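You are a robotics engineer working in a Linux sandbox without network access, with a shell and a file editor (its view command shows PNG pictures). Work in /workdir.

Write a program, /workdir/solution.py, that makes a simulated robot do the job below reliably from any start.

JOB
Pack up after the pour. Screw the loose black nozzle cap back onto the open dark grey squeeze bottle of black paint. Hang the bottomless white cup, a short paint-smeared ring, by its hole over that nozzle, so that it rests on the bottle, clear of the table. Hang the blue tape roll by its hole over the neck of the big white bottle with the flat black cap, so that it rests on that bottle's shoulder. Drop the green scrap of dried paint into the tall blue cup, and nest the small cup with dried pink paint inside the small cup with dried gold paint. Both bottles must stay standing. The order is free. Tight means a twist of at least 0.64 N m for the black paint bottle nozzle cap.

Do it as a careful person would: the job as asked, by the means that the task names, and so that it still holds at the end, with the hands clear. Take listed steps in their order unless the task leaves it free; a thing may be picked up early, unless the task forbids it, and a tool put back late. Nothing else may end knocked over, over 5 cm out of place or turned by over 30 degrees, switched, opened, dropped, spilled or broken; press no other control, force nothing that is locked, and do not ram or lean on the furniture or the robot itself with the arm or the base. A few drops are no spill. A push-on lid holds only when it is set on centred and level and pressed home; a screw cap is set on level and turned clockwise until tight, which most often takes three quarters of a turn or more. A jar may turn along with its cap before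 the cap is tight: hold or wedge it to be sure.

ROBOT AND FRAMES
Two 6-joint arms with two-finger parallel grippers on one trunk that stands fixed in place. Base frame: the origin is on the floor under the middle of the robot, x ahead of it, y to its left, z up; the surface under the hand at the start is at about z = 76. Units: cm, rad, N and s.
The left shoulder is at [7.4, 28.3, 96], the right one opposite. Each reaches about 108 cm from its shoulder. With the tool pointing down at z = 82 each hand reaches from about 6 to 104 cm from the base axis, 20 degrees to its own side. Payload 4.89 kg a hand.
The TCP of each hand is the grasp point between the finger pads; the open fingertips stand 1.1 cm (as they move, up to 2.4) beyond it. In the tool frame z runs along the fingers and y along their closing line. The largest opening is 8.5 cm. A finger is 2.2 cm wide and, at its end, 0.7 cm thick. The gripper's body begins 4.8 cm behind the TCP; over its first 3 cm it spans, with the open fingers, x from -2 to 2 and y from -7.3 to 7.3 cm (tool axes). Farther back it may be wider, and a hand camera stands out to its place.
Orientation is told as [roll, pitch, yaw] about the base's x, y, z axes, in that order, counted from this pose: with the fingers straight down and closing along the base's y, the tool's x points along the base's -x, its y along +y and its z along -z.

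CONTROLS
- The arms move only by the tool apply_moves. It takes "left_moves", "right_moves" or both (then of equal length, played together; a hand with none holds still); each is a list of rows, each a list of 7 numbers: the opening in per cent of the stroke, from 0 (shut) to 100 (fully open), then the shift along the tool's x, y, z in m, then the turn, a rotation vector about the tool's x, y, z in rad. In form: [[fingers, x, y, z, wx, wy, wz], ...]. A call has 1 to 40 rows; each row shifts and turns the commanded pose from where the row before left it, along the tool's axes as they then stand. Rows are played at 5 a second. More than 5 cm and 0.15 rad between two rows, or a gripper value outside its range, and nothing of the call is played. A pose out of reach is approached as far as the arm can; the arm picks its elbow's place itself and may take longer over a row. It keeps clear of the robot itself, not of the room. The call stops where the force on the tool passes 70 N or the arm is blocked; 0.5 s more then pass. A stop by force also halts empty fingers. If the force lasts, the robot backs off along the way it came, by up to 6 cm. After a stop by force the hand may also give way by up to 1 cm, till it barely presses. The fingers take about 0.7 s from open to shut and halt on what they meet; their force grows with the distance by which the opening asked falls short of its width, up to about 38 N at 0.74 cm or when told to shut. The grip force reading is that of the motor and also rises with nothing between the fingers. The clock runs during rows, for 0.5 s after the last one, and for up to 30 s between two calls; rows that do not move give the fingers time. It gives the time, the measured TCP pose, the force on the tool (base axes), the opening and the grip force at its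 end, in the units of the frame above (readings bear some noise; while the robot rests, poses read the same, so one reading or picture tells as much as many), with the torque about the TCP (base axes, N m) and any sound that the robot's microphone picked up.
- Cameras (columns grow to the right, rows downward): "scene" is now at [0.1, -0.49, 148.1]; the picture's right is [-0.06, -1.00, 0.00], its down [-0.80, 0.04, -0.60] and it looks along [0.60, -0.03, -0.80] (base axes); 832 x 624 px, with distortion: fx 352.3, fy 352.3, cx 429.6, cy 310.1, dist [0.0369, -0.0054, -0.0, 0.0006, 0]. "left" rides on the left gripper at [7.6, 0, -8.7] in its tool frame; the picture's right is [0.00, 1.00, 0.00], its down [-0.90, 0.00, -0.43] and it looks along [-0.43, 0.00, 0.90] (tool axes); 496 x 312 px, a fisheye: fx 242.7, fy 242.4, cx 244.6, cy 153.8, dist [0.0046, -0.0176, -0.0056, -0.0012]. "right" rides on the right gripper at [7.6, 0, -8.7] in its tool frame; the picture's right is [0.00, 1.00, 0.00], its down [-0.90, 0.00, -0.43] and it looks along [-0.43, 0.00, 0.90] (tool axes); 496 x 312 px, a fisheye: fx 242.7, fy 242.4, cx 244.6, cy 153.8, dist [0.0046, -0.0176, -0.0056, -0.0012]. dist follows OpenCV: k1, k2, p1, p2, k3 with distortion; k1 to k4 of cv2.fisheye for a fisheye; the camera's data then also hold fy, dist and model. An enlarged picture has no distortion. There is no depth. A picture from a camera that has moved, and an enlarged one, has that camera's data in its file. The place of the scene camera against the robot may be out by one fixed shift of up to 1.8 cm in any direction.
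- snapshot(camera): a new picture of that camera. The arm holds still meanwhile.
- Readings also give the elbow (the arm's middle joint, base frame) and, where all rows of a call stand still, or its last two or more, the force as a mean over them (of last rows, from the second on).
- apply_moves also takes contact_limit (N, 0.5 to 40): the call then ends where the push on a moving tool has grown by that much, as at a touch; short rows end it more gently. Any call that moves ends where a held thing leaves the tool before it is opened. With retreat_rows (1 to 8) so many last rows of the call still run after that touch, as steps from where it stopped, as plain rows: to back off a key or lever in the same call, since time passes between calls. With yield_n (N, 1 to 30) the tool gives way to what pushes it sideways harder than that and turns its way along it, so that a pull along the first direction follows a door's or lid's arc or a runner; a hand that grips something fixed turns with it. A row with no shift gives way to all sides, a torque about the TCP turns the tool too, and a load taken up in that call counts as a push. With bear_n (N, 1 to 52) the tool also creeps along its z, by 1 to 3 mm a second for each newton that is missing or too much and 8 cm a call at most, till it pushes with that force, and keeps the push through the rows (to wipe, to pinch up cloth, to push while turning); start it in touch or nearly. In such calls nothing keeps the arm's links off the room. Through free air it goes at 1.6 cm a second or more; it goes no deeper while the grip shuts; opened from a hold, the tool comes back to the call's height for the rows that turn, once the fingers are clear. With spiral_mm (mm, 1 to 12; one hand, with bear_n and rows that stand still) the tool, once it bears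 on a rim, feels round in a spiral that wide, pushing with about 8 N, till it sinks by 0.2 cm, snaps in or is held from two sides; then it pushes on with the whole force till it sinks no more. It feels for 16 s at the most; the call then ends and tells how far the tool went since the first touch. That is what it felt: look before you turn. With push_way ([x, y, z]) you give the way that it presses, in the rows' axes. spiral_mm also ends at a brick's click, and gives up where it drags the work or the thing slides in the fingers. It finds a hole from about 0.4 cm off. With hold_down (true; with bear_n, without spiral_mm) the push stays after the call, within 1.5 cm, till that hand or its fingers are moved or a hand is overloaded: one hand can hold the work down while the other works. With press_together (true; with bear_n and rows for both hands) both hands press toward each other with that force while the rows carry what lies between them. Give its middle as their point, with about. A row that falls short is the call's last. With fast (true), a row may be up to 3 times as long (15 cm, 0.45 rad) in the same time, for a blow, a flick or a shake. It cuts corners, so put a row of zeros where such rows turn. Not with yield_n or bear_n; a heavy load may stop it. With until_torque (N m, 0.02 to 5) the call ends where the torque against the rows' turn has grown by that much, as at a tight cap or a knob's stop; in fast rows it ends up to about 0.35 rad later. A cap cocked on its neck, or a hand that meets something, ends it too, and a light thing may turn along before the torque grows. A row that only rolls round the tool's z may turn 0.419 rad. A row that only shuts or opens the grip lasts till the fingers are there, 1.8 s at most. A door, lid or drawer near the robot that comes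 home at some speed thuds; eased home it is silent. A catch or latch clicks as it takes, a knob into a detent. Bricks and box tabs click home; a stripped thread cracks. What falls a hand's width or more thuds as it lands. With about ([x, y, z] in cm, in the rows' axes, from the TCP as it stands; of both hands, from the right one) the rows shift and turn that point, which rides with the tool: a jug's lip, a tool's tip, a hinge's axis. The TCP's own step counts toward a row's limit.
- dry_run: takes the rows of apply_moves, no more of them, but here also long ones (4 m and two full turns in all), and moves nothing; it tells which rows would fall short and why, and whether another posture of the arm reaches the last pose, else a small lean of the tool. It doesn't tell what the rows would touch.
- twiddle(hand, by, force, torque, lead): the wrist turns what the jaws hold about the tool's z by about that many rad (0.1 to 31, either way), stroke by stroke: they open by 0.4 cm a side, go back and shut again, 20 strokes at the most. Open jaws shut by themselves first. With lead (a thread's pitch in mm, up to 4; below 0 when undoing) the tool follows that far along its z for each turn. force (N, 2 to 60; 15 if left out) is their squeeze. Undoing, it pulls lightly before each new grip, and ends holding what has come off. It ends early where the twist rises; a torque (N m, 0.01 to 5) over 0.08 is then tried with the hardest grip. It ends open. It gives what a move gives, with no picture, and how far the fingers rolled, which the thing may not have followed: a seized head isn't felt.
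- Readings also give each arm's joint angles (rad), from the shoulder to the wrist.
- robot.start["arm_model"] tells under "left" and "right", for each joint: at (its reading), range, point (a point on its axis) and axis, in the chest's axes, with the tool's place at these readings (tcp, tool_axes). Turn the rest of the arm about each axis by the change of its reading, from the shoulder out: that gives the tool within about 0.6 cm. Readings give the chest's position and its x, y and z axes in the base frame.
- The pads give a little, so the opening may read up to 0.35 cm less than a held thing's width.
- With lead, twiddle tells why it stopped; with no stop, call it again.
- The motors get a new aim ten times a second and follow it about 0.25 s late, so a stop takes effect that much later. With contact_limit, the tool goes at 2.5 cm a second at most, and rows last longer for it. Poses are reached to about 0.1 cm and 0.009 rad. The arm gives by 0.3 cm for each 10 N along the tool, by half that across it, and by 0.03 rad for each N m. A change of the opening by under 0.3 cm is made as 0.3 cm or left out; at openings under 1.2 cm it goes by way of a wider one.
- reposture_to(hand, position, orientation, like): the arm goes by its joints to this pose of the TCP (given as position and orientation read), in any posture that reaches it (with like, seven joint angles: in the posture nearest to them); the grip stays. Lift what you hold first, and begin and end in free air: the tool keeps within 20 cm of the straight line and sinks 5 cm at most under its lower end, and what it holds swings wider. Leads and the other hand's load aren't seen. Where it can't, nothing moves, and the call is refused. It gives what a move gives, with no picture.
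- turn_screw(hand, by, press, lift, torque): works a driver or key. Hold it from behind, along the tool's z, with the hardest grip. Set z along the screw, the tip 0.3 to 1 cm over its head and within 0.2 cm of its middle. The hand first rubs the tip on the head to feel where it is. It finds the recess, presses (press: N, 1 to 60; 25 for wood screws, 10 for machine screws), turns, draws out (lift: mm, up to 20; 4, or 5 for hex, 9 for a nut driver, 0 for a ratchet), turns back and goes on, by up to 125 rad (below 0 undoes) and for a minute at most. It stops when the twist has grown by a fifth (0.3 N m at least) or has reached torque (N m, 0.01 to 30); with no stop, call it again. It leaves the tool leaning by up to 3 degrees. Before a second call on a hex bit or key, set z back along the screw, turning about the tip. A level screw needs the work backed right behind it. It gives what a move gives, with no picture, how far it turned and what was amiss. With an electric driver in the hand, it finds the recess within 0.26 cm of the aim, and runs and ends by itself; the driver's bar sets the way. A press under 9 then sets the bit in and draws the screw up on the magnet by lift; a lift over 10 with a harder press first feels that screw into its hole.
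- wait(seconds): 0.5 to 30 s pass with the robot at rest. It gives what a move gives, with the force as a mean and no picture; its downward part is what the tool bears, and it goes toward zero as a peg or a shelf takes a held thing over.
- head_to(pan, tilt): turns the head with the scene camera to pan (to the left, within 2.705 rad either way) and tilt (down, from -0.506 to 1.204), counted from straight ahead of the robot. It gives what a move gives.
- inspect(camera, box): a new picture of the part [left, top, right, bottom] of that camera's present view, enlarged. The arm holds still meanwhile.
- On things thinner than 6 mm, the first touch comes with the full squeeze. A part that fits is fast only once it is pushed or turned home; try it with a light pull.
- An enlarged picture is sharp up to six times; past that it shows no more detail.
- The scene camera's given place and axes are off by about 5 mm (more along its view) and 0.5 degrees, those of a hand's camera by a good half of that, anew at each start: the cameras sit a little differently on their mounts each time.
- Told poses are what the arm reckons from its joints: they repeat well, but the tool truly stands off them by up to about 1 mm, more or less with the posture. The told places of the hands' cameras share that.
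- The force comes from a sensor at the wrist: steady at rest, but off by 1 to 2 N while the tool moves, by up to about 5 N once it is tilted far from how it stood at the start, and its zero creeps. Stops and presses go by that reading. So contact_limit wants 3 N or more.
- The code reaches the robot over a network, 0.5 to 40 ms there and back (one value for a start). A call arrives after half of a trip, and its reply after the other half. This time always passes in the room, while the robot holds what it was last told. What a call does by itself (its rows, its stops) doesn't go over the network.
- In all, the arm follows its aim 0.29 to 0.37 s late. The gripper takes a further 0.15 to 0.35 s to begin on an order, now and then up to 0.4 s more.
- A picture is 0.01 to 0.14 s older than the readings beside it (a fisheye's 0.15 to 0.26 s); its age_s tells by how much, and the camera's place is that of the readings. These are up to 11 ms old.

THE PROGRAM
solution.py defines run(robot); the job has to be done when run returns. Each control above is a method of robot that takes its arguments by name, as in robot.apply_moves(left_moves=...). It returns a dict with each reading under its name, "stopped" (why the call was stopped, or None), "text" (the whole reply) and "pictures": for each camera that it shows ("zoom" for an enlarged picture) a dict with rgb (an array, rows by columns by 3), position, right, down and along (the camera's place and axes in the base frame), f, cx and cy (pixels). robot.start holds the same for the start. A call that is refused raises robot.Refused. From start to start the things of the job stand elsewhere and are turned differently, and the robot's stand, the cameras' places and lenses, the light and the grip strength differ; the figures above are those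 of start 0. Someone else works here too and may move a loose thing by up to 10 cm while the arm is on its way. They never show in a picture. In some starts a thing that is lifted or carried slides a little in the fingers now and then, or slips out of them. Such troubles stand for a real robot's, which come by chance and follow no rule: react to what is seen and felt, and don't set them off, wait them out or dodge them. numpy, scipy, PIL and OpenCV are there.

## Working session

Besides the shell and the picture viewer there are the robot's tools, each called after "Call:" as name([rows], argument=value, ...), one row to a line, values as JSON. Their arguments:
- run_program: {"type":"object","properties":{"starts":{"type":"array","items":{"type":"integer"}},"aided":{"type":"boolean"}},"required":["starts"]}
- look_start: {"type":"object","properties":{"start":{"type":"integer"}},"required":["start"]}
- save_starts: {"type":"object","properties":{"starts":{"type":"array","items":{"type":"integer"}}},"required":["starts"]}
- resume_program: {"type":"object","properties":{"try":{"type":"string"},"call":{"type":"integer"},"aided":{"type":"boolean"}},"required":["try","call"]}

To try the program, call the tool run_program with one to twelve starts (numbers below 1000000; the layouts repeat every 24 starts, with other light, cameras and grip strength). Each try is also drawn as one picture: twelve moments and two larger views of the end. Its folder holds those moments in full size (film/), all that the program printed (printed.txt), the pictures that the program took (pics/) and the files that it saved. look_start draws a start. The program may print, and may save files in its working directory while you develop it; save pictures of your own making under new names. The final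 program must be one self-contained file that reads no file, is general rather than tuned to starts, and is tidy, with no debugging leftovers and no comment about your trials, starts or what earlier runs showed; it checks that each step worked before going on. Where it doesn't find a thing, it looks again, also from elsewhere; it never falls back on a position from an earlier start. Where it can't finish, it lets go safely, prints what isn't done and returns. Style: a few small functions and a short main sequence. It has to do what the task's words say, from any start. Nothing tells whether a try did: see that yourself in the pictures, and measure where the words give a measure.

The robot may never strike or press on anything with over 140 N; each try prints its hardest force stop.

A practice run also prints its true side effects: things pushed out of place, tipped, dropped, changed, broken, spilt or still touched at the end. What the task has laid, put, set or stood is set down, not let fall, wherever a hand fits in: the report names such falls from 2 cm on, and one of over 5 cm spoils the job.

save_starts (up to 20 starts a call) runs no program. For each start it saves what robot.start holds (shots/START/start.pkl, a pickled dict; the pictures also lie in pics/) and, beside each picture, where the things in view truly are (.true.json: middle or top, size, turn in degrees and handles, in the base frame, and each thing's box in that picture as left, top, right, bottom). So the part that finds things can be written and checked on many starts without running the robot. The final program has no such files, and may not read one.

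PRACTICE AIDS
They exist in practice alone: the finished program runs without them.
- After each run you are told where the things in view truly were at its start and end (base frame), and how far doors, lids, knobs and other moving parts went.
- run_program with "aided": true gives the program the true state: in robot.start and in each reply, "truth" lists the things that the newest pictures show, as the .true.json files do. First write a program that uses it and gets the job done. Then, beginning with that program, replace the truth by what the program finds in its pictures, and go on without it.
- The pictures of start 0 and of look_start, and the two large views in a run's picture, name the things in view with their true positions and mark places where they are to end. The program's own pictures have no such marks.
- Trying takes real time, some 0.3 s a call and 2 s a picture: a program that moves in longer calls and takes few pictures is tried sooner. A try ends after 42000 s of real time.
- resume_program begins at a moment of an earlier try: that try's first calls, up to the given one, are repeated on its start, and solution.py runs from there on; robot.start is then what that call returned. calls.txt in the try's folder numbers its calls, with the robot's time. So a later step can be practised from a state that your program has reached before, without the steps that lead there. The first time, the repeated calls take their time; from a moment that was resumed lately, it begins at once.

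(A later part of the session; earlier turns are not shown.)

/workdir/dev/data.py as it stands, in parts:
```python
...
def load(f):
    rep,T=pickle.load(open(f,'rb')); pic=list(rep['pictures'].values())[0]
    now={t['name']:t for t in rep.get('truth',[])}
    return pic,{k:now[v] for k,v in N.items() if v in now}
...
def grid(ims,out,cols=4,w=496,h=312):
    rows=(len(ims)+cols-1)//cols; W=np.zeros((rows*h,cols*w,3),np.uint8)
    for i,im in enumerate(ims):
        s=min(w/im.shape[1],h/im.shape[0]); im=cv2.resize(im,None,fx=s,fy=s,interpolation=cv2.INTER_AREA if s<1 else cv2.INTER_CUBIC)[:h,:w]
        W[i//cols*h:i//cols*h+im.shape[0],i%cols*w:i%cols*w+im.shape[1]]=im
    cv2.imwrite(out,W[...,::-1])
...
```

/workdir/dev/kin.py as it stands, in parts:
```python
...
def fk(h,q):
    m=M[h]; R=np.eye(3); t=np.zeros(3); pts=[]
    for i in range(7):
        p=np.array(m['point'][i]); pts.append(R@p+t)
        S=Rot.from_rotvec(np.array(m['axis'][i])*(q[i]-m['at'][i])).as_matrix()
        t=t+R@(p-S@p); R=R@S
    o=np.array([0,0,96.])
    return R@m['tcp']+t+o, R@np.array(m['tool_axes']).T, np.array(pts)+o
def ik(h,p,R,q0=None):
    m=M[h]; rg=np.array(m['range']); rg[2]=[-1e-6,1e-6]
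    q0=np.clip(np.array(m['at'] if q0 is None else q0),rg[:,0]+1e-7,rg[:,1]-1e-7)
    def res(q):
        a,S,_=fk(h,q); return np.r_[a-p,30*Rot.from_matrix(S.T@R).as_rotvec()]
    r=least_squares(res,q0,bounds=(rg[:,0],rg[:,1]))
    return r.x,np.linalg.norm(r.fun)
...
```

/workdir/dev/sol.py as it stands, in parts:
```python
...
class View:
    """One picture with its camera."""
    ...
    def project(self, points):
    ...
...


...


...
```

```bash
        field = cv2.remap(edges, u[:, :count], v[:, :count], cv2.INTER_LINEAR)
        edge = (field[..., 0] * (du * du - dv * dv) + field[..., 1] * 2 * du * dv) / (du * du + dv * dv + 1e-9)
        edge = (edge * free[:, :count]).sum(1) / (0.75 * free[:, :count] + 0.25).sum(1)
        miss = cv2.remap(self.colour, u[:, 2 * count:], v[:, 2 * count:], cv2.INTER_NEAREST) - colours[:, 0]
        miss, free = np.minimum(((miss / colours[:, 1]) ** 2).sum(2), 8), free[:, 2 * count:]
        return edge * np.exp(-np.maximum(((miss * free).sum(1) + 8) / (free.sum(1) + 1) - 2.5, 0) / 2)

    def score(self, kind, poses, slack):
        """How well a thing in each of the poses, which are good to slack cm, matches the picture."""
        middle, axis = poses[:, :3], poses[:, 3:]
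        way, distance = unit(self.place - middle), np.linalg.norm(self.place - middle, axis=1) + 1
        side = unit(np.cross(axis, way + 1e-6))
        frames = np.float32(np.stack([np.cross(side, axis), side, axis], 1))
        keys = np.round(np.arcsin(np.clip((way * axis).sum(1), -1, 1)) * 15.2) + 1j * np.round(np.log(distance) * 5)
        blur = 2 ** int(np.clip(np.round(np.log2(0.4 * slack * self.picture['f'] / distance.min())), 0, 3))
        scores = np.zeros(len(poses))
        for key in np.unique(keys):
            points, count, colours = template(kind, key.real / 15.4, np.exp(key.imag / 5) - 1)
            rows = np.flatnonzero(keys == key)
            scores[rows] = self.match(middle[rows, None] + points @ frames[rows], count, colours, self.edges(blur))
        return scores

    def refine(self, kind, pose, spread):
        """Best score and pose near the given pose; the rows of spread are the shifts and turns allowed."""
        twist = np.zeros(6)
        for _ in range(30):
            slack = np.linalg.norm(spread * [1, 1, 1, 3, 3, 3])
            twists = twist + np.r_[[np.zeros(6)], RNG.standard_normal((80, len(spread))) @ spread]
            poses = np.c_[pose[:3] + twists[:, :3], Rotation.from_rotvec(twists[:, 3:]).apply(pose[3:])]
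            scores = self.score(kind, poses, slack)
            best = np.argsort(-scores)[:12]
            twist, spread = twists[best].mean(0), (twists[best] - twist) / np.sqrt(12)
            if slack < 0.04:
                break
        return scores[best[0]], poses[best[0]]

    def plan(self, colour, low, high, level):
        """Where a level plane shows this colour, and the places of that map's cells."""
        x, y = np.meshgrid(*[np.arange(a, b, 0.125) for a, b in zip(low, high)], indexing='ij')
        u, v = self.project(np.dstack([x, y, np.full_like(x, level)]))
        miss = (cv2.remap(self.colour, u, v, cv2.INTER_LINEAR) - COLOURS[colour][0]) / COLOURS[colour][1]
        return ((miss * miss).sum(2) < 6) & (cv2.remap(self.free, u, v, cv2.INTER_NEAREST) > 0), np.dstack([x, y])


def best_of(matches):
    return max(matches, key=lambda match: match[0], default=(0, None))


def search_scrap(view, low, high, level):
    """Score and pose of the green patch that is most like the scrap in size."""
    green, places = view.plan('green', np.subtract(low, 3), np.add(high, 3), level)
    count, labels = cv2.connectedComponents(cv2.morphologyEx(np.uint8(green), cv2.MORPH_CLOSE, np.ones((5, 5))))
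    matches = []
    for label in range(1, count):
        points = places[labels == label]
        axes = np.linalg.svd(points - points.mean(0), full_matrices=False)[2]
        if len(axes) == 2:
            spans = points @ axes.T
            miss = np.log(len(points) / 64 / 8.5) ** 2 + 4 * np.log((np.ptp(spans[:, 0]) + 0.1) / 5) ** 2
            matches.append((0.6 * np.exp(-miss / 2), np.r_[(spans.min(0) + spans.max(0)) / 2 @ axes, level, axes[0], 0]))
    return best_of(matches)


def search(view, kind, low, high, poses):
    """Best score and pose of a thing, given its poses at the origin, between two corners of the floor plan."""
    if kind == 'scrap':
        return search_scrap(view, low, high, poses[0, 2])
    step = outline(kind)[0].max() / 3
    x, y = np.meshgrid(*[np.arange(a, b + step, step) for a, b in zip(low, high)])
    poses = (np.c_[x.ravel(), y.ravel(), np.zeros((x.size, 4))][:, None] + poses).reshape(-1, 6)
    scores = np.concatenate([view.score(kind, part, step) for part in np.array_split(poses, len(poses) // 4000 + 1)])
    poses = np.repeat(poses[np.argsort(-scores)[:150]], 10, 0)
    poses[:, :2] += RNG.uniform(-step / 2, step / 2, (len(poses), 2))
    scores, matches = view.score(kind, poses, step / 3), []
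    while len(matches) < 4 and scores.max() > max(0.6 * best_of(matches)[0], 0.03):
        pose = poses[scores.argmax()]
        matches.append(view.refine(kind, pose, np.diag([step / 3, step / 3, 0, 0, 0, 0.15])))
        scores[np.linalg.norm((poses - pose) * [1, 1, 1, 3, 3, 3], axis=1) < 2] = 0
    return best_of(matches)


def track(view, kind, pose, radius, others=()):
    """Score and pose of a thing near its last pose: lying as it did, or in one of the other poses."""
    poses = np.array([pose * [0, 0, 1, 1, 1, 1], *others])
    return search(view, kind, pose[:2] - radius, pose[:2] + radius, poses)


def loosen(view, kind, match):
    """The match, or a clearly better one for which the thing tilts, rises or sinks."""
    if kind == 'scrap' or match[1] is None:
        return match
    loose = best_of(view.refine(kind, match[1], np.diag([0.3, 0.3, 0.5, 0.12, 0.12, 0.12])) for _ in range(2))
    return loose if loose[0] > match[0] + 0.06 else match


def box_front(view):
    """The x of the cardboard box's near wall."""
    cardboard, places = view.plan('cardboard', (25, -25), (95, 25), TABLE)
    cardboard = cv2.morphologyEx(np.uint8(cardboard), cv2.MORPH_OPEN, np.ones((25, 9)))
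    if cardboard.any(0).mean() < 0.3:
        raise Trouble('the cardboard box is not in sight')
    return np.percentile(places[cardboard.argmax(0), 0, 0][cardboard.any(0)], 20)


# ---------------------------------------------------------------- moving

def axes_of(poses):
    return Rotation.from_euler('xyz', poses[..., 3:]).as_matrix() @ DOWN


def tips(width):
    """How far the fingertips stand beyond the TCP at this opening."""
    return np.sqrt(32.5 - (width / 2 - 0.6) ** 2) - 3.28


def hand_blocks(width):
    """Points that fill the blocks of a hand, in its own axes; the six blocks of the fingers come first."""
    y, z = width / 2, tips(width)
    finger = np.array([((-1.1, y, z - 3.75), (1.1, y + 1.4, z)), ((-1.4, y - 0.3, z - 5.5), (1.4, y + 3.3, z - 3.75)),
                       ((-2, 0, -7.8), (2, max(y + 3.1, 6), -4.8))])
    body = [((-3.75, -3.75, -20), (3.75, 3.75, -7.8)), ((-5.5, -2.5, -11.5), (9.7, 2.5, -8))]
    return [np.stack(np.meshgrid(*[np.linspace(a, b, int(abs(b - a) / 3.5) + 2) for a, b in block.T]), -1).reshape(-1, 3)
            for block in np.vstack([finger, finger * [1, -1, 1], body])]


def arm_shape(hand, poses):
    """For poses of a hand: the arm's heading, points along its wrist, and how far its reach is overstepped."""
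    along, shoulder = axes_of(poses)[..., 2], np.array([6, 42 * SIDE[hand], 96])
    wrist = poses[:, :3] - 24.2 * along
    x, y = (wrist - shoulder)[:, :2].T
    heading = np.arctan2(y, x) + SIDE[hand] * np.arcsin(np.minimum(13.3 / np.hypot(x, y), 1))
    across = np.c_[-np.sin(heading), np.cos(heading), 0 * heading]
    joint = wrist + 10 * unit(np.cross(across, along))
    forearm = joint + 13.3 * SIDE[hand] * across
    strain = np.maximum(np.linalg.norm(forearm - shoulder, axis=1) - 80, 0) + np.maximum(29 - np.hypot(x, y), 0)
    return heading, np.stack([wrist, joint, (joint + forearm) / 2, forearm], 1), strain


def between(poses, step=4.0, turn=0.14):
    """The way through the poses in steps no longer than step cm and turn rad."""
    way = [poses[0]]
    for a, b in zip(poses, poses[1:]):
        count = int(max(np.linalg.norm((b - a)[:3]) / step, np.abs(b - a)[3:].sum() / turn)) + 1
        way += list(np.linspace(a, b, count + 1)[1:])
    return np.array(way)


def backed(poses, distance):
    """Poses of a hand, drawn back along its fingers."""
    return poses - distance * np.concatenate([axes_of(poses)[..., 2], 0 * poses[..., 3:]], -1)


def to_world(hand_pose, pose):
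    axes = axes_of(hand_pose)
    return np.r_[hand_pose[:3] + axes @ pose[:3], axes @ pose[3:]]


def to_hand(hand_pose, pose):
    axes = axes_of(hand_pose)
    return np.r_[(pose[:3] - hand_pose[:3]) @ axes, pose[3:] @ axes]


class Rig:
    """The robot, with what is known of its cameras and of the things around it."""

    def __init__(self, robot):
        self.robot, self.readings = robot, dict(robot.start)
        self.errors = {camera: np.zeros(6) for camera in ('scene', *SIDE)}
        self.opening = dict.fromkeys(SIDE, 8.5)
        self.things, self.loads, self.wall = {}, {}, np.inf

    def call(self, name, **arguments):
        try:
            reply = getattr(self.robot, name)(**arguments)
        except self.robot.Refused as refusal:
            raise Trouble(f'{name} was refused: {refusal}') from refusal
        self.readings.update(reply)
        return reply

    def pose(self, hand):
        """The hand's pose, its yaw counted the way that the wrist is wound."""
        pose, joints = np.r_[self.readings[hand + '_position'], self.readings[hand + '_orientation']], self.readings[hand + '_joint angles']
        pose[5] += 2 * np.pi * round((joints[0] - joints[6] - pose[5]) / (2 * np.pi))
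        return pose

    def width(self, hand):
        return self.readings[hand + '_gripper_width']

    def look(self, camera):
        view = View(self.call('snapshot', camera=camera)['pictures'][camera], self.errors[camera])
        if camera in SIDE:
            for block in hand_blocks(self.width(camera))[:6]:
                view.hide(self.pose(camera)[:3] + block @ axes_of(self.pose(camera)).T)
        return view

    def rows(self, hand, way):
        axes = axes_of(way)
        shifts = np.einsum('nij,ni->nj', axes[:-1], np.diff(way[:, :3], axis=0)) / 100
        turns = Rotation.from_matrix(axes[:-1].transpose(0, 2, 1) @ axes[1:]).as_rotvec()
        return np.c_[np.full(len(turns), self.opening[hand] / 8.5 * 100), shifts, turns].tolist()

    def move(self, hand, poses, touch=None, step=4.0):
        """Go through the poses; tells whether the hand got there without a touch of that many N."""
        rows = self.rows(hand, between([self.pose(hand), *poses], step))
        for i in range(0, len(rows), 40):
            stop = self.call('apply_moves', **{hand + '_moves': rows[i:i + 40]}, **({'contact_limit': touch} if touch else {}))['stopped']
            if stop and touch and 'as much as was asked' in stop:
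                return False
            if stop:
                raise Trouble(stop)
        if np.linalg.norm((self.pose(hand) - poses[-1])[:3]) > 2:
            raise Trouble(f'the {hand} hand fell short')
        return True

    def fingers(self, hand, opening):
        self.opening[hand] = min(opening, 8.5)
        self.call('apply_moves', **{hand + '_moves': self.rows(hand, np.array([self.pose(hand)] * 3))})

    def reaches(self, hand, poses):
        rows = self.rows(hand, between([self.pose(hand), *poses], 25, 0.8))
        return 'every row is in reach' in self.call('dry_run', **{hand + '_moves': rows[:40]})['text']

    def gaps(self, points, spared=None, cups_tall=False):
        """How far each point is from the box's wall and from the things, but for those at the spared place."""
        gaps = np.maximum(np.abs(points[..., 0] - self.wall - 1.5) - 1.5, points[..., 2] - BOX_TOP)
        for kind, pose in self.things.items():
            if spared is None or np.linalg.norm(pose[:2] - spared[:2]) > 2.5:
                body = surface(kind, pose)
                radius = np.linalg.norm(body[..., :2] - pose[:2], axis=-1).max()
                top = np.inf if cups_tall and kind in ('blue', 'gold', 'pink') else body[..., 2].max()
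                beside = np.hypot(points[..., 0] - pose[0], points[..., 1] - pose[1]) - radius
                gaps = np.minimum(gaps, np.maximum(beside, points[..., 2] - top))
        return gaps

    def room(self, hand, poses, opening, spared=None):
        """For each pose, the smallest gap that the hand, its load and the wrist leave."""
        points = np.vstack(hand_blocks(opening))
        if hand in self.loads:
            points = np.vstack([points, surface(*self.loads[hand])[::2].reshape(-1, 3)])
        gaps = self.gaps(poses[:, None, :3] + points @ axes_of(poses).transpose(0, 2, 1), spared)
        return np.minimum(gaps.min(1), self.gaps(arm_shape(hand, poses)[1], spared).min(1) - 5)

    def route(self, hand, goal):
        """A short way to the goal that clears everything and carries no load over an open cup."""
        start, routes = self.pose(hand), []
        aside = np.r_[np.cross(unit((goal - start)[:3] * [1, 1, 0]), UP), 0, 0, 0]
        for rise in (0, 4, 8, 13, 19, 26, 34):
            height = max(start[2], goal[2]) + rise
            for early, bow, late in ((0, 0, 1), (0.4, 0, 1), (0, 0, 0.6), (0, 13, 1), (0, -13, 1)):
                tops = [start + share * (goal - start) for share in (early, 0.5, late)]
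                tops = [top + (height - top[2]) * LIFT + bow * aside * (i == 1) for i, top in enumerate(tops)]
                way = between([start, *tops, goal], 3, 0.3)
                cost = 20 * np.maximum(3 - self.room(hand, way, max(self.opening[hand], self.width(hand))), 0) ** 2
                cost += np.linalg.norm(np.diff(way[:, :3], axis=0, prepend=way[:1, :3]), axis=1) + 10 * arm_shape(hand, way)[2]
                if hand in self.loads:
                    cost += 2 * np.maximum(5 - self.gaps(way[:, :3], goal, cups_tall=True), 0)
                routes.append((-cost.sum(), [*tops, goal]))
        return best_of(routes)[1]

    def travel(self, hand, goal):
        self.move(hand, self.route(hand, goal))

    def park(self, hand):
        home = np.array([40, 52 * SIDE[hand], TABLE + 38, 0, 0, 0])
        if np.linalg.norm(self.pose(hand) - home) > 1:
            self.travel(hand, home)

    def choose(self, hands, poses, costs, opening, spared, floor):
        """The cheapest hand and pose that has room, also on the way in, and is in reach."""
        options, body = [], np.vstack(hand_blocks(opening)[4:])
        height = (poses[:, None, :3] + body @ axes_of(poses).transpose(0, 2, 1))[..., 2].min(1) - floor
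        for hand in hands:
            heading, wrist, strain = arm_shape(hand, poses)
            twist = (poses[:, 5] - heading + np.pi) % (2 * np.pi) - np.pi
            room = np.min([self.room(hand, backed(poses, back), opening, spared) for back in (0, 3, 6, 10)] + [height + 1], 0)
            total = costs + np.maximum(2 - room, 0) ** 2 + strain + 0.25 * twist ** 2 + 0.03 * np.abs(wrist[:, 0, 1] - 42 * SIDE[hand])
            options += [(total[i], hand, np.r_[poses[i, :5], heading[i] + twist[i]]) for i in np.flatnonzero((room > -0.3) & (np.abs(twist) < 2.9))]
        for _, hand, pose in sorted(options, key=lambda option: option[0])[:25]:
            if self.reaches(hand, [*self.route(hand, backed(pose, 10)), pose]):
                return hand, pose
        raise Trouble('no hand has room or reach')


# ---------------------------------------------------------------- finding

def viewpoints(rig, into_box):
    """Views of the table: from the head first, then from above with the hands."""
    for hand in SIDE:
        rig.park(hand)
    yield rig.look('scene')
    wall = min(rig.wall, 65)
    for x, y in [(wall + 12, 10), (wall + 12, -10)] * into_box + [(wall - 6, 22), (wall - 6, -22), (wall - 20, 0)]:
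        hand = 'left' if y >= 0 else 'right'
        rig.travel(hand, np.array([x, y, TABLE + 34, 0, 0, 0]))
        view = rig.look(hand)
        rig.park(hand)
        yield view


def hunt(rig, view, kind, fallen):
    """Score and pose of a thing wherever it may be."""
    areas = [((12, -62), (rig.wall - 2, 62), TABLE)] if fallen or kind != 'ring' else []
    if kind == 'ring':
        areas.append(((rig.wall + 12, -30), (rig.wall + 52, 40), CANVAS))
        areas += [((rig.wall + 3, -35), (rig.wall + 35, 45), TABLE + 0.5)] * fallen
    return best_of(search(view, kind, low, high, rests(kind, level, fallen)) for low, high, level in areas)


def survey(rig, wanted, fallen=False):
    """Find the wanted things, and note which of the others have been moved."""
    scores = dict.fromkeys(wanted, SEEN)
    for kind in wanted:
        rig.things.pop(kind, None)
    for index, view in enumerate(viewpoints(rig, 'ring' in wanted)):
        if index == 0:
            rig.wall = box_front(view)
        for kind in sorted(SHAPES, key=lambda kind: kind in wanted):
            if kind in wanted:
                score, pose = hunt(rig, view, kind, fallen or index > 0)
                if score > scores[kind]:
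                    scores[kind], rig.things[kind] = score, pose
            elif kind in rig.things and index == 0 and track(view, kind, rig.things[kind], 1)[0] < SEEN / 2:
                score, pose = track(view, kind, rig.things[kind], 11)
                if score > SURE:
                    rig.things[kind] = pose
            if kind in rig.things:
                view.hide_thing(kind, rig.things[kind])
        if min(scores.values()) > SURE:
            return


def adjust(rig, sightings):
    """Fit the cameras' errors and the things' places to all the rays along which things were seen."""
    kinds, cameras = sorted({kind for _, _, kind, _ in sightings}), list(rig.errors)
    old = np.array([rig.errors[camera] for camera in cameras])
    likely = np.array([[1.2] * 3 + [0.01] * 3] + [[0.25, 0.25, 0.4] + [0.006] * 3] * 2)

    def misses(values):
        changes, places, out = values[:18].reshape(3, 6), values[18:].reshape(-1, 2), []
        for camera, view, kind, pose in sightings:
            change = changes[cameras.index(camera)]
            ray = (np.r_[places[kinds.index(kind)], pose[2]] - view.place) @ view.axes - change[:3]
            out.append(np.cross(ray - np.cross(change[3:], ray), unit((pose[:3] - view.place) @ view.axes)) / 0.08)
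        return np.r_[np.ravel(out), ((old + changes) / likely).ravel()]

    start = np.r_[np.zeros(18), np.ravel([rig.things[kind][:2] for kind in kinds])]
    values = least_squares(misses, least_squares(misses, start, loss='soft_l1').x, loss='cauchy', f_scale=2).x
    rig.errors = dict(zip(cameras, old + values[:18].reshape(3, 6)))
    for kind, place in zip(kinds, values[18:].reshape(-1, 2)):
        rig.things[kind][:2] = place


def calibrate(rig):
    """Look at the same things from several sides, to learn how each camera truly sits."""
    views, (x, y) = [('scene', rig.look('scene'))], np.mean([rig.things[kind][:2] for kind in ('black',)], 0)
    for hand in SIDE:
        for back, yaw in ((0, -np.pi / 2), (14, 0), (0, np.pi / 2)):
            rig.travel(hand, np.array([x - back, y, TABLE + 28, 0, 0, yaw]))
            views.append((hand, rig.look(hand)))
        rig.park(hand)
    for radius in (5, 0.5):
        sightings = []
        for camera, view in views:
            view.correct(rig.errors[camera])
            for kind, pose in rig.things.items():
                score, found = track(view, kind, pose, radius)
                if score > (SURE + SEEN) / 2:
                    sightings.append((camera, view, kind, found))
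        adjust(rig, sightings)


# ---------------------------------------------------------------- handling

def pitch_to_right(axes):
    """The pitch at which a hand holds upright what has these axes in it."""
    return np.arctan2(axes[..., 0], -axes[..., 2])


def grasps(kind, pose, pitches):
    """Poses in which a hand can take the thing, and what speaks against each."""
    grip, axis = GRIPS[kind], np.cross(pose[3:], UP) if kind == 'scrap' else pose[3:]
    first = np.arctan2(axis[1], axis[0]) if abs(axis[2]) < 0.98 else 0
    poses = np.array([(0, 0, 0, 0, pitch, first + yaw) for pitch in np.radians(pitches) for yaw in np.radians(range(0, 360, 15))])
    axes = axes_of(poses)
    poses[:, :3] = pose[:3] + grip.along * pose[3:] - axes @ [0, grip.aside, tips(grip.width) - grip.depth]
    lowest = (poses[:, None, :3] + hand_blocks(grip.width)[0] @ axes.transpose(0, 2, 1))[..., 2].min(1)
    poses[:, 2] += np.maximum(surface(kind, pose)[..., 2].min() + 0.15 - lowest, 0)
    pitch = poses[:, 4] if kind in ('scrap', 'black') else pitch_to_right(axis @ axes)
    return poses, 30 * (axes[..., 1] @ axis) ** 2 + {'ring': 1.5, 'black': 0}.get(kind, 4) * np.abs(pitch)


def approach(rig, kind, hands, pitches=range(-45, 46, 15)):
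    """Bring an open hand round a thing, looking again on the way in; tells which hand."""
    for _ in range(5):
        pose = rig.things[kind]
        floor = TABLE if kind == 'black' else surface(kind, pose)[..., 2].min()
        hand, grasp = rig.choose(hands, *grasps(kind, pose, pitches), GRIPS[kind].wide, pose, floor)
        for other in set(hands) - {hand}:
            rig.park(other)
        rig.opening[hand] = GRIPS[kind].wide
        rig.travel(hand, backed(grasp, 10))
        for back in (4, 0, 0):
            view = rig.look(hand)
            score, seen = track(view, kind, rig.things[kind], 1)
            if score < SURE:
                score, seen = best_of([(score, seen), track(view, kind, pose, 11, rests(kind, floor))])
            score, seen = loosen(view, kind, (score, seen))
            if score < SEEN:
                break
            shift, turned = seen[:3] - rig.things[kind][:3], abs(seen[3:] @ pose[3:]) < 0.97
            rig.things[kind], grasp = seen, grasp + np.r_[shift, 0, 0, 0]
            if turned or np.linalg.norm(shift) > (1.2 if back else 0.7) or not rig.move(hand, [backed(grasp, back)], 4, 0.5):
                break
        else:
            return hand
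        rig.move(hand, [backed(rig.pose(hand), max(10 - (grasp - rig.pose(hand))[:3] @ axes_of(grasp)[:, 2], 0))])
        if score < SEEN:
            raise Trouble(f'lost sight of the {kind}')
    raise Trouble(f'could not get round the {kind}')


def pick(rig, kind):
    """Take a thing and lift it; tells in which hand."""
    hand = approach(rig, kind, list(SIDE))
    rig.fingers(hand, GRIPS[kind].tight)
    rig.loads[hand] = kind, to_hand(rig.pose(hand), rig.things.pop(kind))
    if not holds(rig, hand):
        raise Trouble(f'the fingers missed the {kind}')
    rig.move(hand, [rig.pose(hand) + 6 * LIFT], step=2)
    return hand


def holds(rig, hand):
    return hand in rig.loads and rig.width(hand) > max(rig.opening[hand] + 0.07, 0.5)


def see_load(rig, hand):
    """Measure how the load sits in the fingers; returns the view with the load left out."""
    view, (kind, held), axes = rig.look(hand), rig.loads[hand], axes_of(rig.pose(hand)).T
    pose = to_world(rig.pose(hand), held)
    if kind == 'scrap':
        score, pose = track(view, kind, pose, 1)
    else:
        spread = np.block([[axes * [[0.5], [0.1], [0.5]], 0 * axes], [0 * axes, axes * [[0.03], [0.15], [0.03]]]])
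        score, pose = best_of(view.refine(kind, pose, size * spread) for size in (0.3, 1, 1.5))
    if score < SEEN:
        raise Trouble(f'the {kind} is not seen in the fingers')
    rig.loads[hand] = kind, to_hand(rig.pose(hand), pose)
    view.hide_thing(kind, pose)
    return view


def placings(rig, hand, middle, yaws):
    """Poses of the hand that bring its load's middle there, as upright as the hand can hold it."""
    kind, held = rig.loads[hand]
    pitch = 0 if kind == 'scrap' else np.clip(pitch_to_right(held[3:]), -0.8, 0.8)
    poses = np.array([(0, 0, 0, 0, pitch, yaw) for yaw in yaws])
    poses[:, :3] = middle - axes_of(poses) @ held[:3]
    return poses


def let_go(rig, hand, opening):
    kind, held = rig.loads.pop(hand)
    rig.things[kind] = to_world(rig.pose(hand), held)
    rig.fingers(hand, opening)
    rig.move(hand, [rig.pose(hand) + 8 * LIFT], step=2)


def deliver(rig, hand):
    """Set the load on or into the thing where it belongs."""
    kind = rig.loads[hand][0]
    goal = GOALS[kind]
    for _ in range(5):
        base = rig.things[goal.base]
        poses = placings(rig, hand, np.r_[base[:2], TABLE + goal.height], np.radians(range(0, 360, 15)))
        pose = rig.choose([hand], poses, 0 * poses[:, 0], goal.release, base, TABLE)[1]
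        rig.travel(hand, pose + 8 * LIFT + goal.ahead * np.array([np.cos(pose[5]), np.sin(pose[5]), 0, 0, 0, 0]))
        view = see_load(rig, hand)
        score, seen = best_of(track(view, goal.base, base, radius) for radius in (1, 11))
        if score < SEEN:
            raise Trouble(f'lost sight of the {goal.base}')
        rig.things[goal.base] = seen
        if np.linalg.norm(seen[:2] - base[:2]) > 1.5:
            continue
        pose = placings(rig, hand, np.r_[seen[:2], TABLE + goal.height], [pose[5]])[0]
        rig.move(hand, [pose + 7 * LIFT], step=2)
        if rig.move(hand, [pose + 1.6 * LIFT], 3, 0.5):
            rig.move(hand, [pose], 3, 0.3)
        if rig.pose(hand)[2] < pose[2] + goal.play:
            return let_go(rig, hand, goal.release)
        rig.move(hand, [pose + 8 * LIFT], step=2)
    raise Trouble(f'the {kind} would not go down')


def put_down(rig, hand):
    """Set the load on a free patch of the table, as upright as the hand can turn it."""
    kind, held = rig.loads[hand]
    spots = np.array([(x, y, 0) for x in rig.wall - np.array([26, 21, 16, 11]) for y in range(-40, 41, 4)])
    spots = spots[np.abs(spots[:, 1] - rig.things['black'][1]) < 32]
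    costs = 0.03 * np.linalg.norm(spots[:, :2] - rig.pose(hand)[:2], axis=1) - np.minimum(rig.gaps(spots), 10)
    poses = np.vstack([placings(rig, hand, spot, np.radians(range(0, 360, 30))) for spot in spots[np.argsort(costs)[:8]]])
    poses[:, 2] += TABLE - surface(kind, to_world(poses[0], held))[..., 2].min()
    pose = rig.choose([hand], poses, np.repeat(np.sort(costs)[:8], 12), GOALS[kind].release, None, TABLE)[1]
    rig.travel(hand, pose + 5 * LIFT)
    rig.move(hand, [pose], 3, 0.4)
    let_go(rig, hand, GOALS[kind].release)


def free_hands(rig):
    """After trouble: set down what is still held, open the hands and draw them back."""
    rig.call('wait', seconds=1.5)
    for hand in sorted(SIDE, key=lambda hand: -rig.pose(hand)[2]):
        try:
            if holds(rig, hand):
                rig.move(hand, [rig.pose(hand) + 4 * LIFT], step=2)
                put_down(rig, hand)
        except Trouble as trouble:
            print(f'Could not set the load down: {trouble}.')
        rig.loads.pop(hand, None)
        if rig.pose(hand)[2] < TABLE + 33:
            rig.fingers(hand, rig.width(hand) + 2)
            rig.move(hand, [backed(rig.pose(hand), 8)], 5, 0.5)
        rig.park(hand)


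def arrived(rig, kind):
    """Look whether a thing is where it belongs; if it sits askew there, note how."""
    goal = GOALS[kind]
    middle = np.r_[rig.things[goal.base][:2], TABLE + goal.height]
    hand = min(SIDE, key=lambda hand: np.linalg.norm(rig.pose(hand)[:2] - middle[:2]))
    rig.opening[hand] = 8.5
    rig.travel(hand, np.r_[middle + [goal.ahead, 0, 11], 0, 0, 0])
    view = rig.look(hand)
    rig.things.pop(kind, None)
    if kind == 'scrap':
        return search_scrap(view, middle[:2], middle[:2], TABLE + 1.2)[0] > SEEN / 2
    askew = [(0, 0, middle[2] + rise, *axis) for rise in (0.7, 2, 3.3) for axis in leaning((0, 20, 40, 60))]
    score, pose = best_of(loosen(view, kind, track(view, kind, np.r_[middle, UP], 2, others)) for others in ((), askew))
    if score < SEEN * 0.7:
        return False
    rig.things[kind] = pose
    return np.linalg.norm(pose[:3] - middle) < goal.play + 0.2 and pose[5] > np.cos(goal.play / 3.5)


def bring(rig, kind):
    """Take a thing to where it belongs, over again after a slip; tells whether it is there."""
    for attempt in range(6):
        try:
            if attempt == 0 or kind not in rig.things:
                survey(rig, [kind], fallen=attempt > 0)
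            if kind not in rig.things or GOALS[kind].base not in rig.things:
                return False
            hand = pick(rig, kind)
            if kind != 'scrap' and abs(pitch_to_right(rig.loads[hand][1][3:])) > 0.82:
                put_down(rig, hand)
            else:
                deliver(rig, hand)
        except Trouble as trouble:
            print(f'Trouble with the {kind}: {trouble}.')
            free_hands(rig)
        if arrived(rig, kind):
            return True
    return False


def tighten(rig):
    """Hold the black bottle with one hand and turn its cap with the other; tells whether it came tight."""
    rig.park('right'), rig.park('left')
    holder = approach(rig, 'black', ['right'], (-65, -55))
    rig.fingers(holder, GRIPS['black'].tight)
    hand = approach(rig, 'cap', ['left'], (0,))
    tight = 'torque asked for' in rig.call('twiddle', hand=hand, by=12, force=20, torque=0.85, lead=3)['text']
    rig.fingers(hand, 7.5)
    rig.move(hand, [rig.pose(hand) + 10 * LIFT], step=2)
    rig.park(hand)
    rig.fingers(holder, 8.5)
    rig.move(holder, [backed(rig.pose(holder), 10)], step=2)
    rig.park(holder)
    return tight and arrived(rig, 'cap')


def run(robot):
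    rig, undone = Rig(robot), []
    rig.call('head_to', pan=0, tilt=0.9)
    survey(rig, [kind for kind in SHAPES if kind not in ('ring', 'scrap')])
    calibrate(rig)
    if not (bring(rig, 'cap') and tighten(rig)):
        undone.append('cap')
    undone += [kind for kind in ('scrap', 'pink', 'tape', 'ring') if not bring(rig, kind)]
    for hand in SIDE:
        rig.park(hand)
    print('Not done: ' + ', '.join(undone) if undone else 'All done.')
E
cat > dev/harness.py <<'E'


# ======== practice harness (not part of the final program) ========
import sys, time, pickle, functools, traceback
_LOG = open('log.txt', 'w', buffering=1); _DEPTH = [0]; _T = {}; _CALLS = [0]; _RIG = []
_N = {'black':'black paint bottle','ring':'bottomless plastic cup','tape':'masking tape','white':'bottle of titanium white acrylic','scrap':'dried paint skin','blue':'blue rinsing cup','pink':'used cup with dried pink paint','gold':'used cup with dried gold paint','cap':'black paint bottle nozzle cap'}
def _f(x):
    if isinstance(x, (Rig, View)): return ''
    if isinstance(x, np.ndarray): return '[' + ' '.join(f'{a:.2f}' for a in x.ravel()) + ']' if x.size <= 8 else f'<{x.shape}>'
    if isinstance(x, (tuple, list)): return '(' + ','.join(_f(a) for a in x[:8]) + ')'
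    if isinstance(x, (float, np.floating)): return f'{x:.2f}'
    return str(x)
def _say(*a): print('  ' * _DEPTH[0] + ' '.join(str(b) for b in a), file=_LOG)
def _err(kind, pose):
    t = _T.get(_N.get(kind))
    if t is None or pose is None: return ''
    d = pose[:3] - t['centre']; return f"ERR {_f(d)} tilt {np.degrees(np.arccos(np.clip(pose[5],-1,1))):.0f}/{t['tilt']}"
def _trace(name, quiet=False):
    fn = globals()[name]
    @functools.wraps(fn)
    def g(*a, **k):
        if not quiet: _say(f'{name}', _f([b for b in a if not isinstance(b, (Rig, View))]), f"#{_CALLS[0]} t={_RIG[0].readings['time']:.0f}" if _RIG else '')
        _DEPTH[0] += not quiet
        try: r = fn(*a, **k)
        except Exception as e: _say('!!', name, repr(e)); raise
        finally: _DEPTH[0] -= not quiet
        if quiet: _say(name, a[1] if name != 'hunt' else a[2], _f(r), _err(a[1] if name != 'hunt' else a[2], r[1]))
        elif name == 'see_load': k_, h_ = a[0].loads[a[1]]; _say('  held', _f(h_), _err(k_, to_world(a[0].pose(a[1]), h_)))
        elif name == 'calibrate':
            for c, e in a[0].errors.items(): _say('  cam', c, _f(e[:3]), _f(np.degrees(e[3:])))
            for k_, p in a[0].things.items(): _say('  ', k_, _f(p[:3]), _err(k_, p))
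        elif r is not None: _say('  ->', _f(r))
        return r
    globals()[name] = g
for _n in 'survey calibrate approach pick see_load deliver put_down free_hands arrived bring tighten let_go'.split(): _trace(_n)
for _n in 'hunt loosen'.split(): _trace(_n, True)
_track0 = track
def track(view, kind, pose, radius, others=()):
    r = _track0(view, kind, pose, radius, others)
    if sys._getframe(1).f_code.co_name not in ('calibrate', 'survey'): _say('track', kind, radius, _f(r), _err(kind, r[1]))
    return r
_call0 = Rig.call
def _call(self, name, **a):
    if not _RIG: _RIG.append(self)
    r = _call0(self, name, **a); _CALLS[0] += 1
    for t in r.get('truth', []) or []: _T[t['name']] = t
    hand = a.get('hand') or ('left' if 'left_moves' in a else 'right')
    if name == 'snapshot':
        pickle.dump((r, dict(_T), {k: v for k, v in self.readings.items() if k not in ('pictures', 'truth')}, self.errors, self.things, self.loads, self.wall), open(f'c{_CALLS[0]:03d}_{a["camera"]}_{sys._getframe(2).f_code.co_name}.pkl', 'wb'))
    elif name == 'dry_run':
        if 'every row' not in r['text']: _say('dry', r['text'][:110].replace('\n', ' '))
    elif name in ('apply_moves', 'twiddle'):
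        _say(f'#{_CALLS[0]}', sys._getframe(1).f_code.co_name, hand, _f(self.pose(hand)), 'w', self.width(hand), r[hand + '_gripper_force'], 'F', r[hand + '_wrist_force'], (r['stopped'] or '')[:60],
             *[l[:90] for l in r['text'].split('\n') if not l.startswith(('left', 'right', 'chest', 'head', 'time', 'stopped: the force on the tool ch'))])
    return r
Rig.call = _call
_choose0 = Rig.choose
def _choose(self, *a):
    r = _choose0(self, *a); _say('choose', _f(r), 'room', _f(self.room(r[0], r[1][None], a[3], a[4])), 'wall', _f(self.wall)); return r
Rig.choose = _choose
_run0 = run
def run(robot):
    t0, c0 = time.time(), time.process_time()
    try: _run0(robot)
    except Exception: traceback.print_exc(file=_LOG); raise
    finally: _say('real', round(time.time() - t0), 'cpu', round(time.process_time() - c0), 'robot', _RIG[0].readings['time'])
E
cat > dev/build.sh <<'E'
cd /workdir; cat dev/sol.py dev/harness.py > solution.py; python -m py_compile solution.py
E
sh dev/build.sh; wc dev/sol.py
cat > /tmp/t3.py <<'E'
import sys,glob,time; sys.path.insert(0,'dev')
from data import *
from sol import *
np.set_printoptions(precision=2,suppress=True,linewidth=200)
for f in sorted(glob.glob('runs/01[01]_start*/r*scene_first.pkl')):
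    pic,T=load(f); v=View(pic,np.zeros(6)); b=track(v,'black',np.r_[T['black']['centre'],UP],4)[1]
    w=box_front(v); s,p=search(v,'scrap',(12,-62),(w,62),rests('scrap',76))
    print(round(w-b[0],1),round(s,2),p[:2]-b[:2],p[2:])
E
python /tmp/t3.py
```

```text
chest position [-3.000e-02 -3.000e-02  9.597e+01] [3.000e-02 2.000e-02 9.602e+01]
left_position [ 37.24   5.75 115.16] [ 58.58  52.4  125.4 ]
right_position [ 37.76 -33.43 115.15] [ 56.27  -0.95 126.13]
head pan, tilt [-0.36   0.716] [0.298 1.005]
left_orientation [-0.002 -0.002 -0.002] [0.002 0.004 0.004]
  804  5337 41059 dev/sol.py
16.2 0.59 [-11.23  12.28] [76.65  1.    0.06  0.  ]
16.3 0.58 [-11.08  12.56] [76.65  1.    0.04  0.  ]
14.2 0.56 [-11.37  12.67] [76.65  1.    0.05  0.  ]
16.0 0.58 [-10.95  12.47] [76.65  1.    0.03  0.  ]
15.1 0.59 [-11.05  12.15] [76.65  1.    0.06  0.  ]
15.1 0.59 [-11.03  12.21] [76.65  1.    0.04  0.  ]
15.7 0.58 [-11.19  12.08] [76.65  1.    0.07  0.  ]
16.0 0.58 [-11.14  12.44] [76.65  1.    0.04  0.  ]
15.7 0.58 [-11.21  12.22] [76.65  1.    0.04  0.  ]
15.6 0.58 [-11.24  12.43] [76.65  1.    0.04  0.  ]
15.3 0.58 [-11.2   12.18] [76.65  1.    0.03  0.  ]
16.9 0.58 [-11.73  12.34] [76.65  1.    0.04  0.  ]
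16.2 0.58 [-11.43  12.48] [76.65  1.    0.06  0.  ]
15.8 0.58 [-11.16  12.2 ] [76.65  1.    0.03  0.  ]
16.5 0.59 [-11.02  12.28] [76.65  1.    0.06  0.  ]
16.1 0.59 [-11.29  12.12] [76.65  1.    0.06  0.  ]
16.1 0.58 [-11.31  12.2 ] [76.65  1.    0.05  0.  ]
16.1 0.58 [-11.29  12.45] [76.65  1.    0.05  0.  ]
```

```bash
cd /workdir; cat > /tmp/v.py <<'E'
import sys,glob,time,pickle; sys.path.insert(0,'dev')
from data import *
from sol import *
CAL={**pickle.load(open('dev/cal0.pkl','rb')),**pickle.load(open('dev/cal1.pkl','rb'))}
ims=[]
for t in ('done_skin','far_skin'):
    pic,T=load(glob.glob(f'runs/011_start9/r*{t}.pkl')[0]); v=View(pic,CAL['runs/011_start9','left']); im=pic['rgb'].copy(); b=T['black']['centre']
    for z in (76,98.2):
        for u,w in zip(*v.project(np.array([(b[0]+12.1,b[1]+y,z) for y in np.arange(-35,41,2)]))): cv2.circle(im,(int(u),int(w)),1,(0,255,0),-1)
    ims.append(im)
pic,T=load('runs/011_start9/r001_scene_first.pkl'); v=View(pic,np.zeros(6)); m,_=v.plan('cardboard',(25,-25),(95,25),76); ims.append(np.uint8(np.dstack([m]*3)[::-1,::-1]*255))
grid(ims,'/tmp/a.png',3,600,380)
E
python /tmp/v.py
```

```text
(no output)
```

View /tmp/a.png

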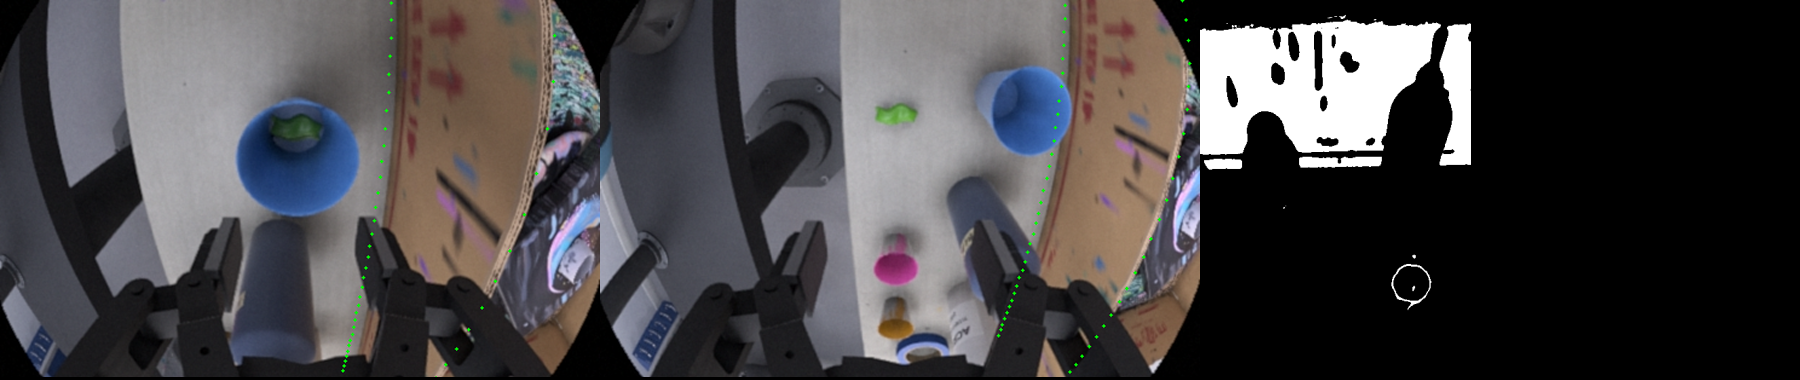

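```bash
cd /workdir; python - <<'E'
s=open('dev/sol.py').read()
s=s.replace("""    cardboard = cv2.morphologyEx(np.uint8(cardboard), cv2.MORPH_OPEN, np.ones((25, 9)))
""","""    cardboard = cv2.morphologyEx(np.uint8(cardboard), cv2.MORPH_CLOSE, np.ones((17, 1)))
    cardboard = cv2.morphologyEx(cardboard, cv2.MORPH_OPEN, np.ones((49, 17)))
""").replace("[cardboard.any(0)], 20)","[cardboard.any(0)], 20) - 0.7")
open('dev/sol.py','w').write(s)
E
python /tmp/t3.py | cut -d' ' -f1 | tr '\n' ' '; sh dev/build.sh
```

```text
12.9 12.7 13.1 12.5 12.7 12.4 13.4 12.7 12.8 12.9 12.7 13.2 13.1 12.6 12.7 12.7 12.9 13.0 
```

Call:
run_program(starts=[0], aided=true)

```text
start 0: the program crashed; ended at 15 s after 8 calls; force stops 0; side effects: none; picture: runs/012_start0/film.png
truly, at the start (base frame, cm): black paint bottle middle [40.0, 10.0, 86.4], turned -90.0 degrees; bottomless plastic cup middle [85.0, 10.0, 86.8], turned -90.0 degrees; masking tape middle [35.0, -27.0, 77.2], turned -90.0 degrees; bottle of titanium white acrylic middle [42.0, -10.0, 88.4], turned -90.0 degrees; dried paint skin middle [28.9, 21.9, 76.6], turned 0.0 degrees; blue rinsing cup middle [42.0, 25.0, 81.5], turned -90.0 degrees; used cup with dried pink paint middle [29.0, 2.0, 79.0], turned -90.0 degrees; used cup with dried gold paint middle [29.0, -12.0, 79.0], turned -90.0 degrees; titanium white acrylic cap middle [42.0, -10.0, 100.3], turned -90.0 degrees; black paint bottle nozzle cap middle [39.0, 38.0, 78.3], turned -90.0 degrees
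truly, at the end (base frame, cm): black paint bottle middle [40.0, 10.0, 86.4], turned -90.0 degrees; bottomless plastic cup middle [85.0, 10.0, 86.8], turned -90.0 degrees; masking tape middle [35.0, -27.0, 77.2], turned -90.0 degrees; bottle of titanium white acrylic middle [42.0, -10.0, 88.4], turned -90.0 degrees; dried paint skin middle [28.9, 21.9, 76.6], turned 0.0 degrees; blue rinsing cup middle [42.0, 25.0, 81.5], turned -90.0 degrees; used cup with dried pink paint middle [29.0, 2.0, 79.0], turned -90.0 degrees; used cup with dried gold paint middle [29.0, -12.0, 79.0], turned -90.0 degrees; titanium white acrylic cap middle [42.0, -10.0, 100.3], turned -90.0 degrees; black paint bottle nozzle cap middle [39.0, 38.0, 78.3], turned -90.0 degrees; white mixing cup middle [60.0, -56.0, 80.8], turned -90.0 degrees; wooden stir stick middle [58.0, -67.0, 76.1], turned -8.0 degrees
Traceback (most recent call last):
  File "solution.py", line 869, in run
    try: _run0(robot)
         ~~~~~^^^^^^^
  File "solution.py", line 799, in run
    calibrate(rig)
    ~~~~~~~~~^^^^^
  File "solution.py", line 829, in g
    try: r = fn(*a, **k)
             ~~^^^^^^^^^
  File "solution.py", line 571, in calibrate
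    rig.travel(hand, np.array([x - back, y, TABLE + 28, 0, 0, yaw]))
    ~~~~~~~~~~^^^^^^^^^^^^^^^^^^^^^^^^^^^^^^^^^^^^^^^^^^^^^^^^^^^^^^
  File "solution.py", line 474, in travel
    self.move(hand, self.route(hand, goal))
    ~~~~~~~~~^^^^^^^^^^^^^^^^^^^^^^^^^^^^^^
  File "solution.py", line 425, in move
    raise Trouble(f'the {hand} hand fell short')
<run_path>.Trouble: the left hand fell short
```

```bash
cd /workdir; cat runs/012_start0/log.txt | head -30
```

```text
survey ((black,white,blue,tape,pink,gold,cap)) #1 t=1
  #2 move left [39.95 52.03 113.99 -0.00 -0.00 0.00] w 8.53 0.1 F [0.1, -0.6, 0.6] 
  #3 move right [39.90 -51.98 114.05 0.00 -0.00 0.00] w 8.53 0.1 F [0.2, -0.2, 0.2] 
  hunt black (0.58,[40.75 9.76 86.40 0.00 0.00 1.00]) ERR [0.75 -0.24 0.00] tilt 0/0
  hunt white (0.56,[42.70 -10.19 88.50 0.00 0.00 1.00]) ERR [0.70 -0.19 0.10] tilt 0/0
  hunt blue (0.62,[42.92 24.75 81.50 0.00 0.00 1.00]) ERR [0.92 -0.25 0.00] tilt 0/0
  hunt tape (0.62,[35.69 -27.17 77.22 0.00 0.00 1.00]) ERR [0.69 -0.17 0.02] tilt 0/0
  hunt pink (0.55,[29.94 1.87 78.95 0.00 0.00 1.00]) ERR [0.94 -0.13 -0.05] tilt 0/0
  hunt gold (0.60,[29.74 -12.22 78.97 0.00 0.00 1.00]) ERR [0.74 -0.22 -0.03] tilt 0/0
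  hunt cap (0.62,[40.01 37.75 78.20 0.00 0.00 1.00]) ERR [1.01 -0.25 -0.10] tilt 0/0
calibrate () #4 t=6
  #6 move left [40.76 9.77 103.91 -0.00 0.01 4.71] w 8.53 0.1 F [0.1, 0.0, 0.5] 
  #8 move left [34.72 9.67 104.12 0.00 0.01 2.69] w 8.53 0.1 F [0.5, -0.3, 0.1] 
  !! calibrate Trouble('the left hand fell short')
Traceback (most recent call last):
  File "solution.py", line 869, in run
    try: _run0(robot)
         ~~~~~^^^^^^^
  File "solution.py", line 799, in run
    calibrate(rig)
    ~~~~~~~~~^^^^^
  File "solution.py", line 829, in g
    try: r = fn(*a, **k)
             ~~^^^^^^^^^
  File "solution.py", line 571, in calibrate
    rig.travel(hand, np.array([x - back, y, TABLE + 28, 0, 0, yaw]))
    ~~~~~~~~~~^^^^^^^^^^^^^^^^^^^^^^^^^^^^^^^^^^^^^^^^^^^^^^^^^^^^^^
  File "solution.py", line 474, in travel
    self.move(hand, self.route(hand, goal))
    ~~~~~~~~~^^^^^^^^^^^^^^^^^^^^^^^^^^^^^^
```

```bash
cd /workdir; sed -i 's/round((joints\[0\] - joints\[6\] - pose/round((joints[6] - joints[0] - pose/' dev/sol.py; python - <<'E'
import sys; sys.path.insert(0,'dev')
from kin import *
import sol
for h,P in (('left',(40,10,104,0,0,-1.57)),('right',(40,10,104,0,0,1.57)),('right',(40,10,88,0,-1.1,.6)),('left',(95,0,88,0,-.52,0))):
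    P=np.array([P],float); q,e=ik(h,P[0,:3],sol.axes_of(P)[0]); hd,w,st=sol.arm_shape(h,P)
    print(h,P[0,5],q[6]-q[0],hd,-q[0],st,'\n',w[0].round(0).tolist(),'\n',fk(h,q)[2][3:].round(0).tolist())
E
sh dev/build.sh
```

```text
left -1.57 -1.570049488782524 [-0.46624956] -0.46408119096958456 [0.] 
 [[40.0, 10.0, 128.0], [31.0, 14.0, 128.0], [34.0, 20.0, 128.0], [37.0, 26.0, 128.0]] 
 [[3.0, 43.0, 138.0], [37.0, 26.0, 128.0], [31.0, 14.0, 128.0], [40.0, 10.0, 118.0]]
right 1.57 -1.5700289192061088 [0.7759813] -0.7744194921412783 [0.] 
 [[40.0, 10.0, 128.0], [33.0, 3.0, 128.0], [38.0, -2.0, 128.0], [42.0, -6.0, 128.0]] 
 [[14.0, -33.0, 137.0], [42.0, -6.0, 128.0], [33.0, 3.0, 128.0], [40.0, 10.0, 118.0]]
right 0.6 -0.7438090778207125 [0.86991321] -0.8674754223059957 [0.] 
 [[22.0, -2.0, 99.0], [19.0, -6.0, 90.0], [24.0, -10.0, 90.0], [29.0, -14.0, 90.0]] 
 [[23.0, -21.0, 128.0], [29.0, -14.0, 90.0], [19.0, -6.0, 90.0], [30.0, 3.0, 94.0]]
left 0.0 -0.04301169503454089 [-0.34721917] -0.34615462952221865 [0.] 
 [[83.0, 0.0, 109.0], [75.0, 3.0, 104.0], [77.0, 9.0, 104.0], [79.0, 16.0, 104.0]] 
 [[43.0, 28.0, 112.0], [79.0, 15.0, 104.0], [75.0, 3.0, 104.0], [88.0, 0.0, 100.0]]
```

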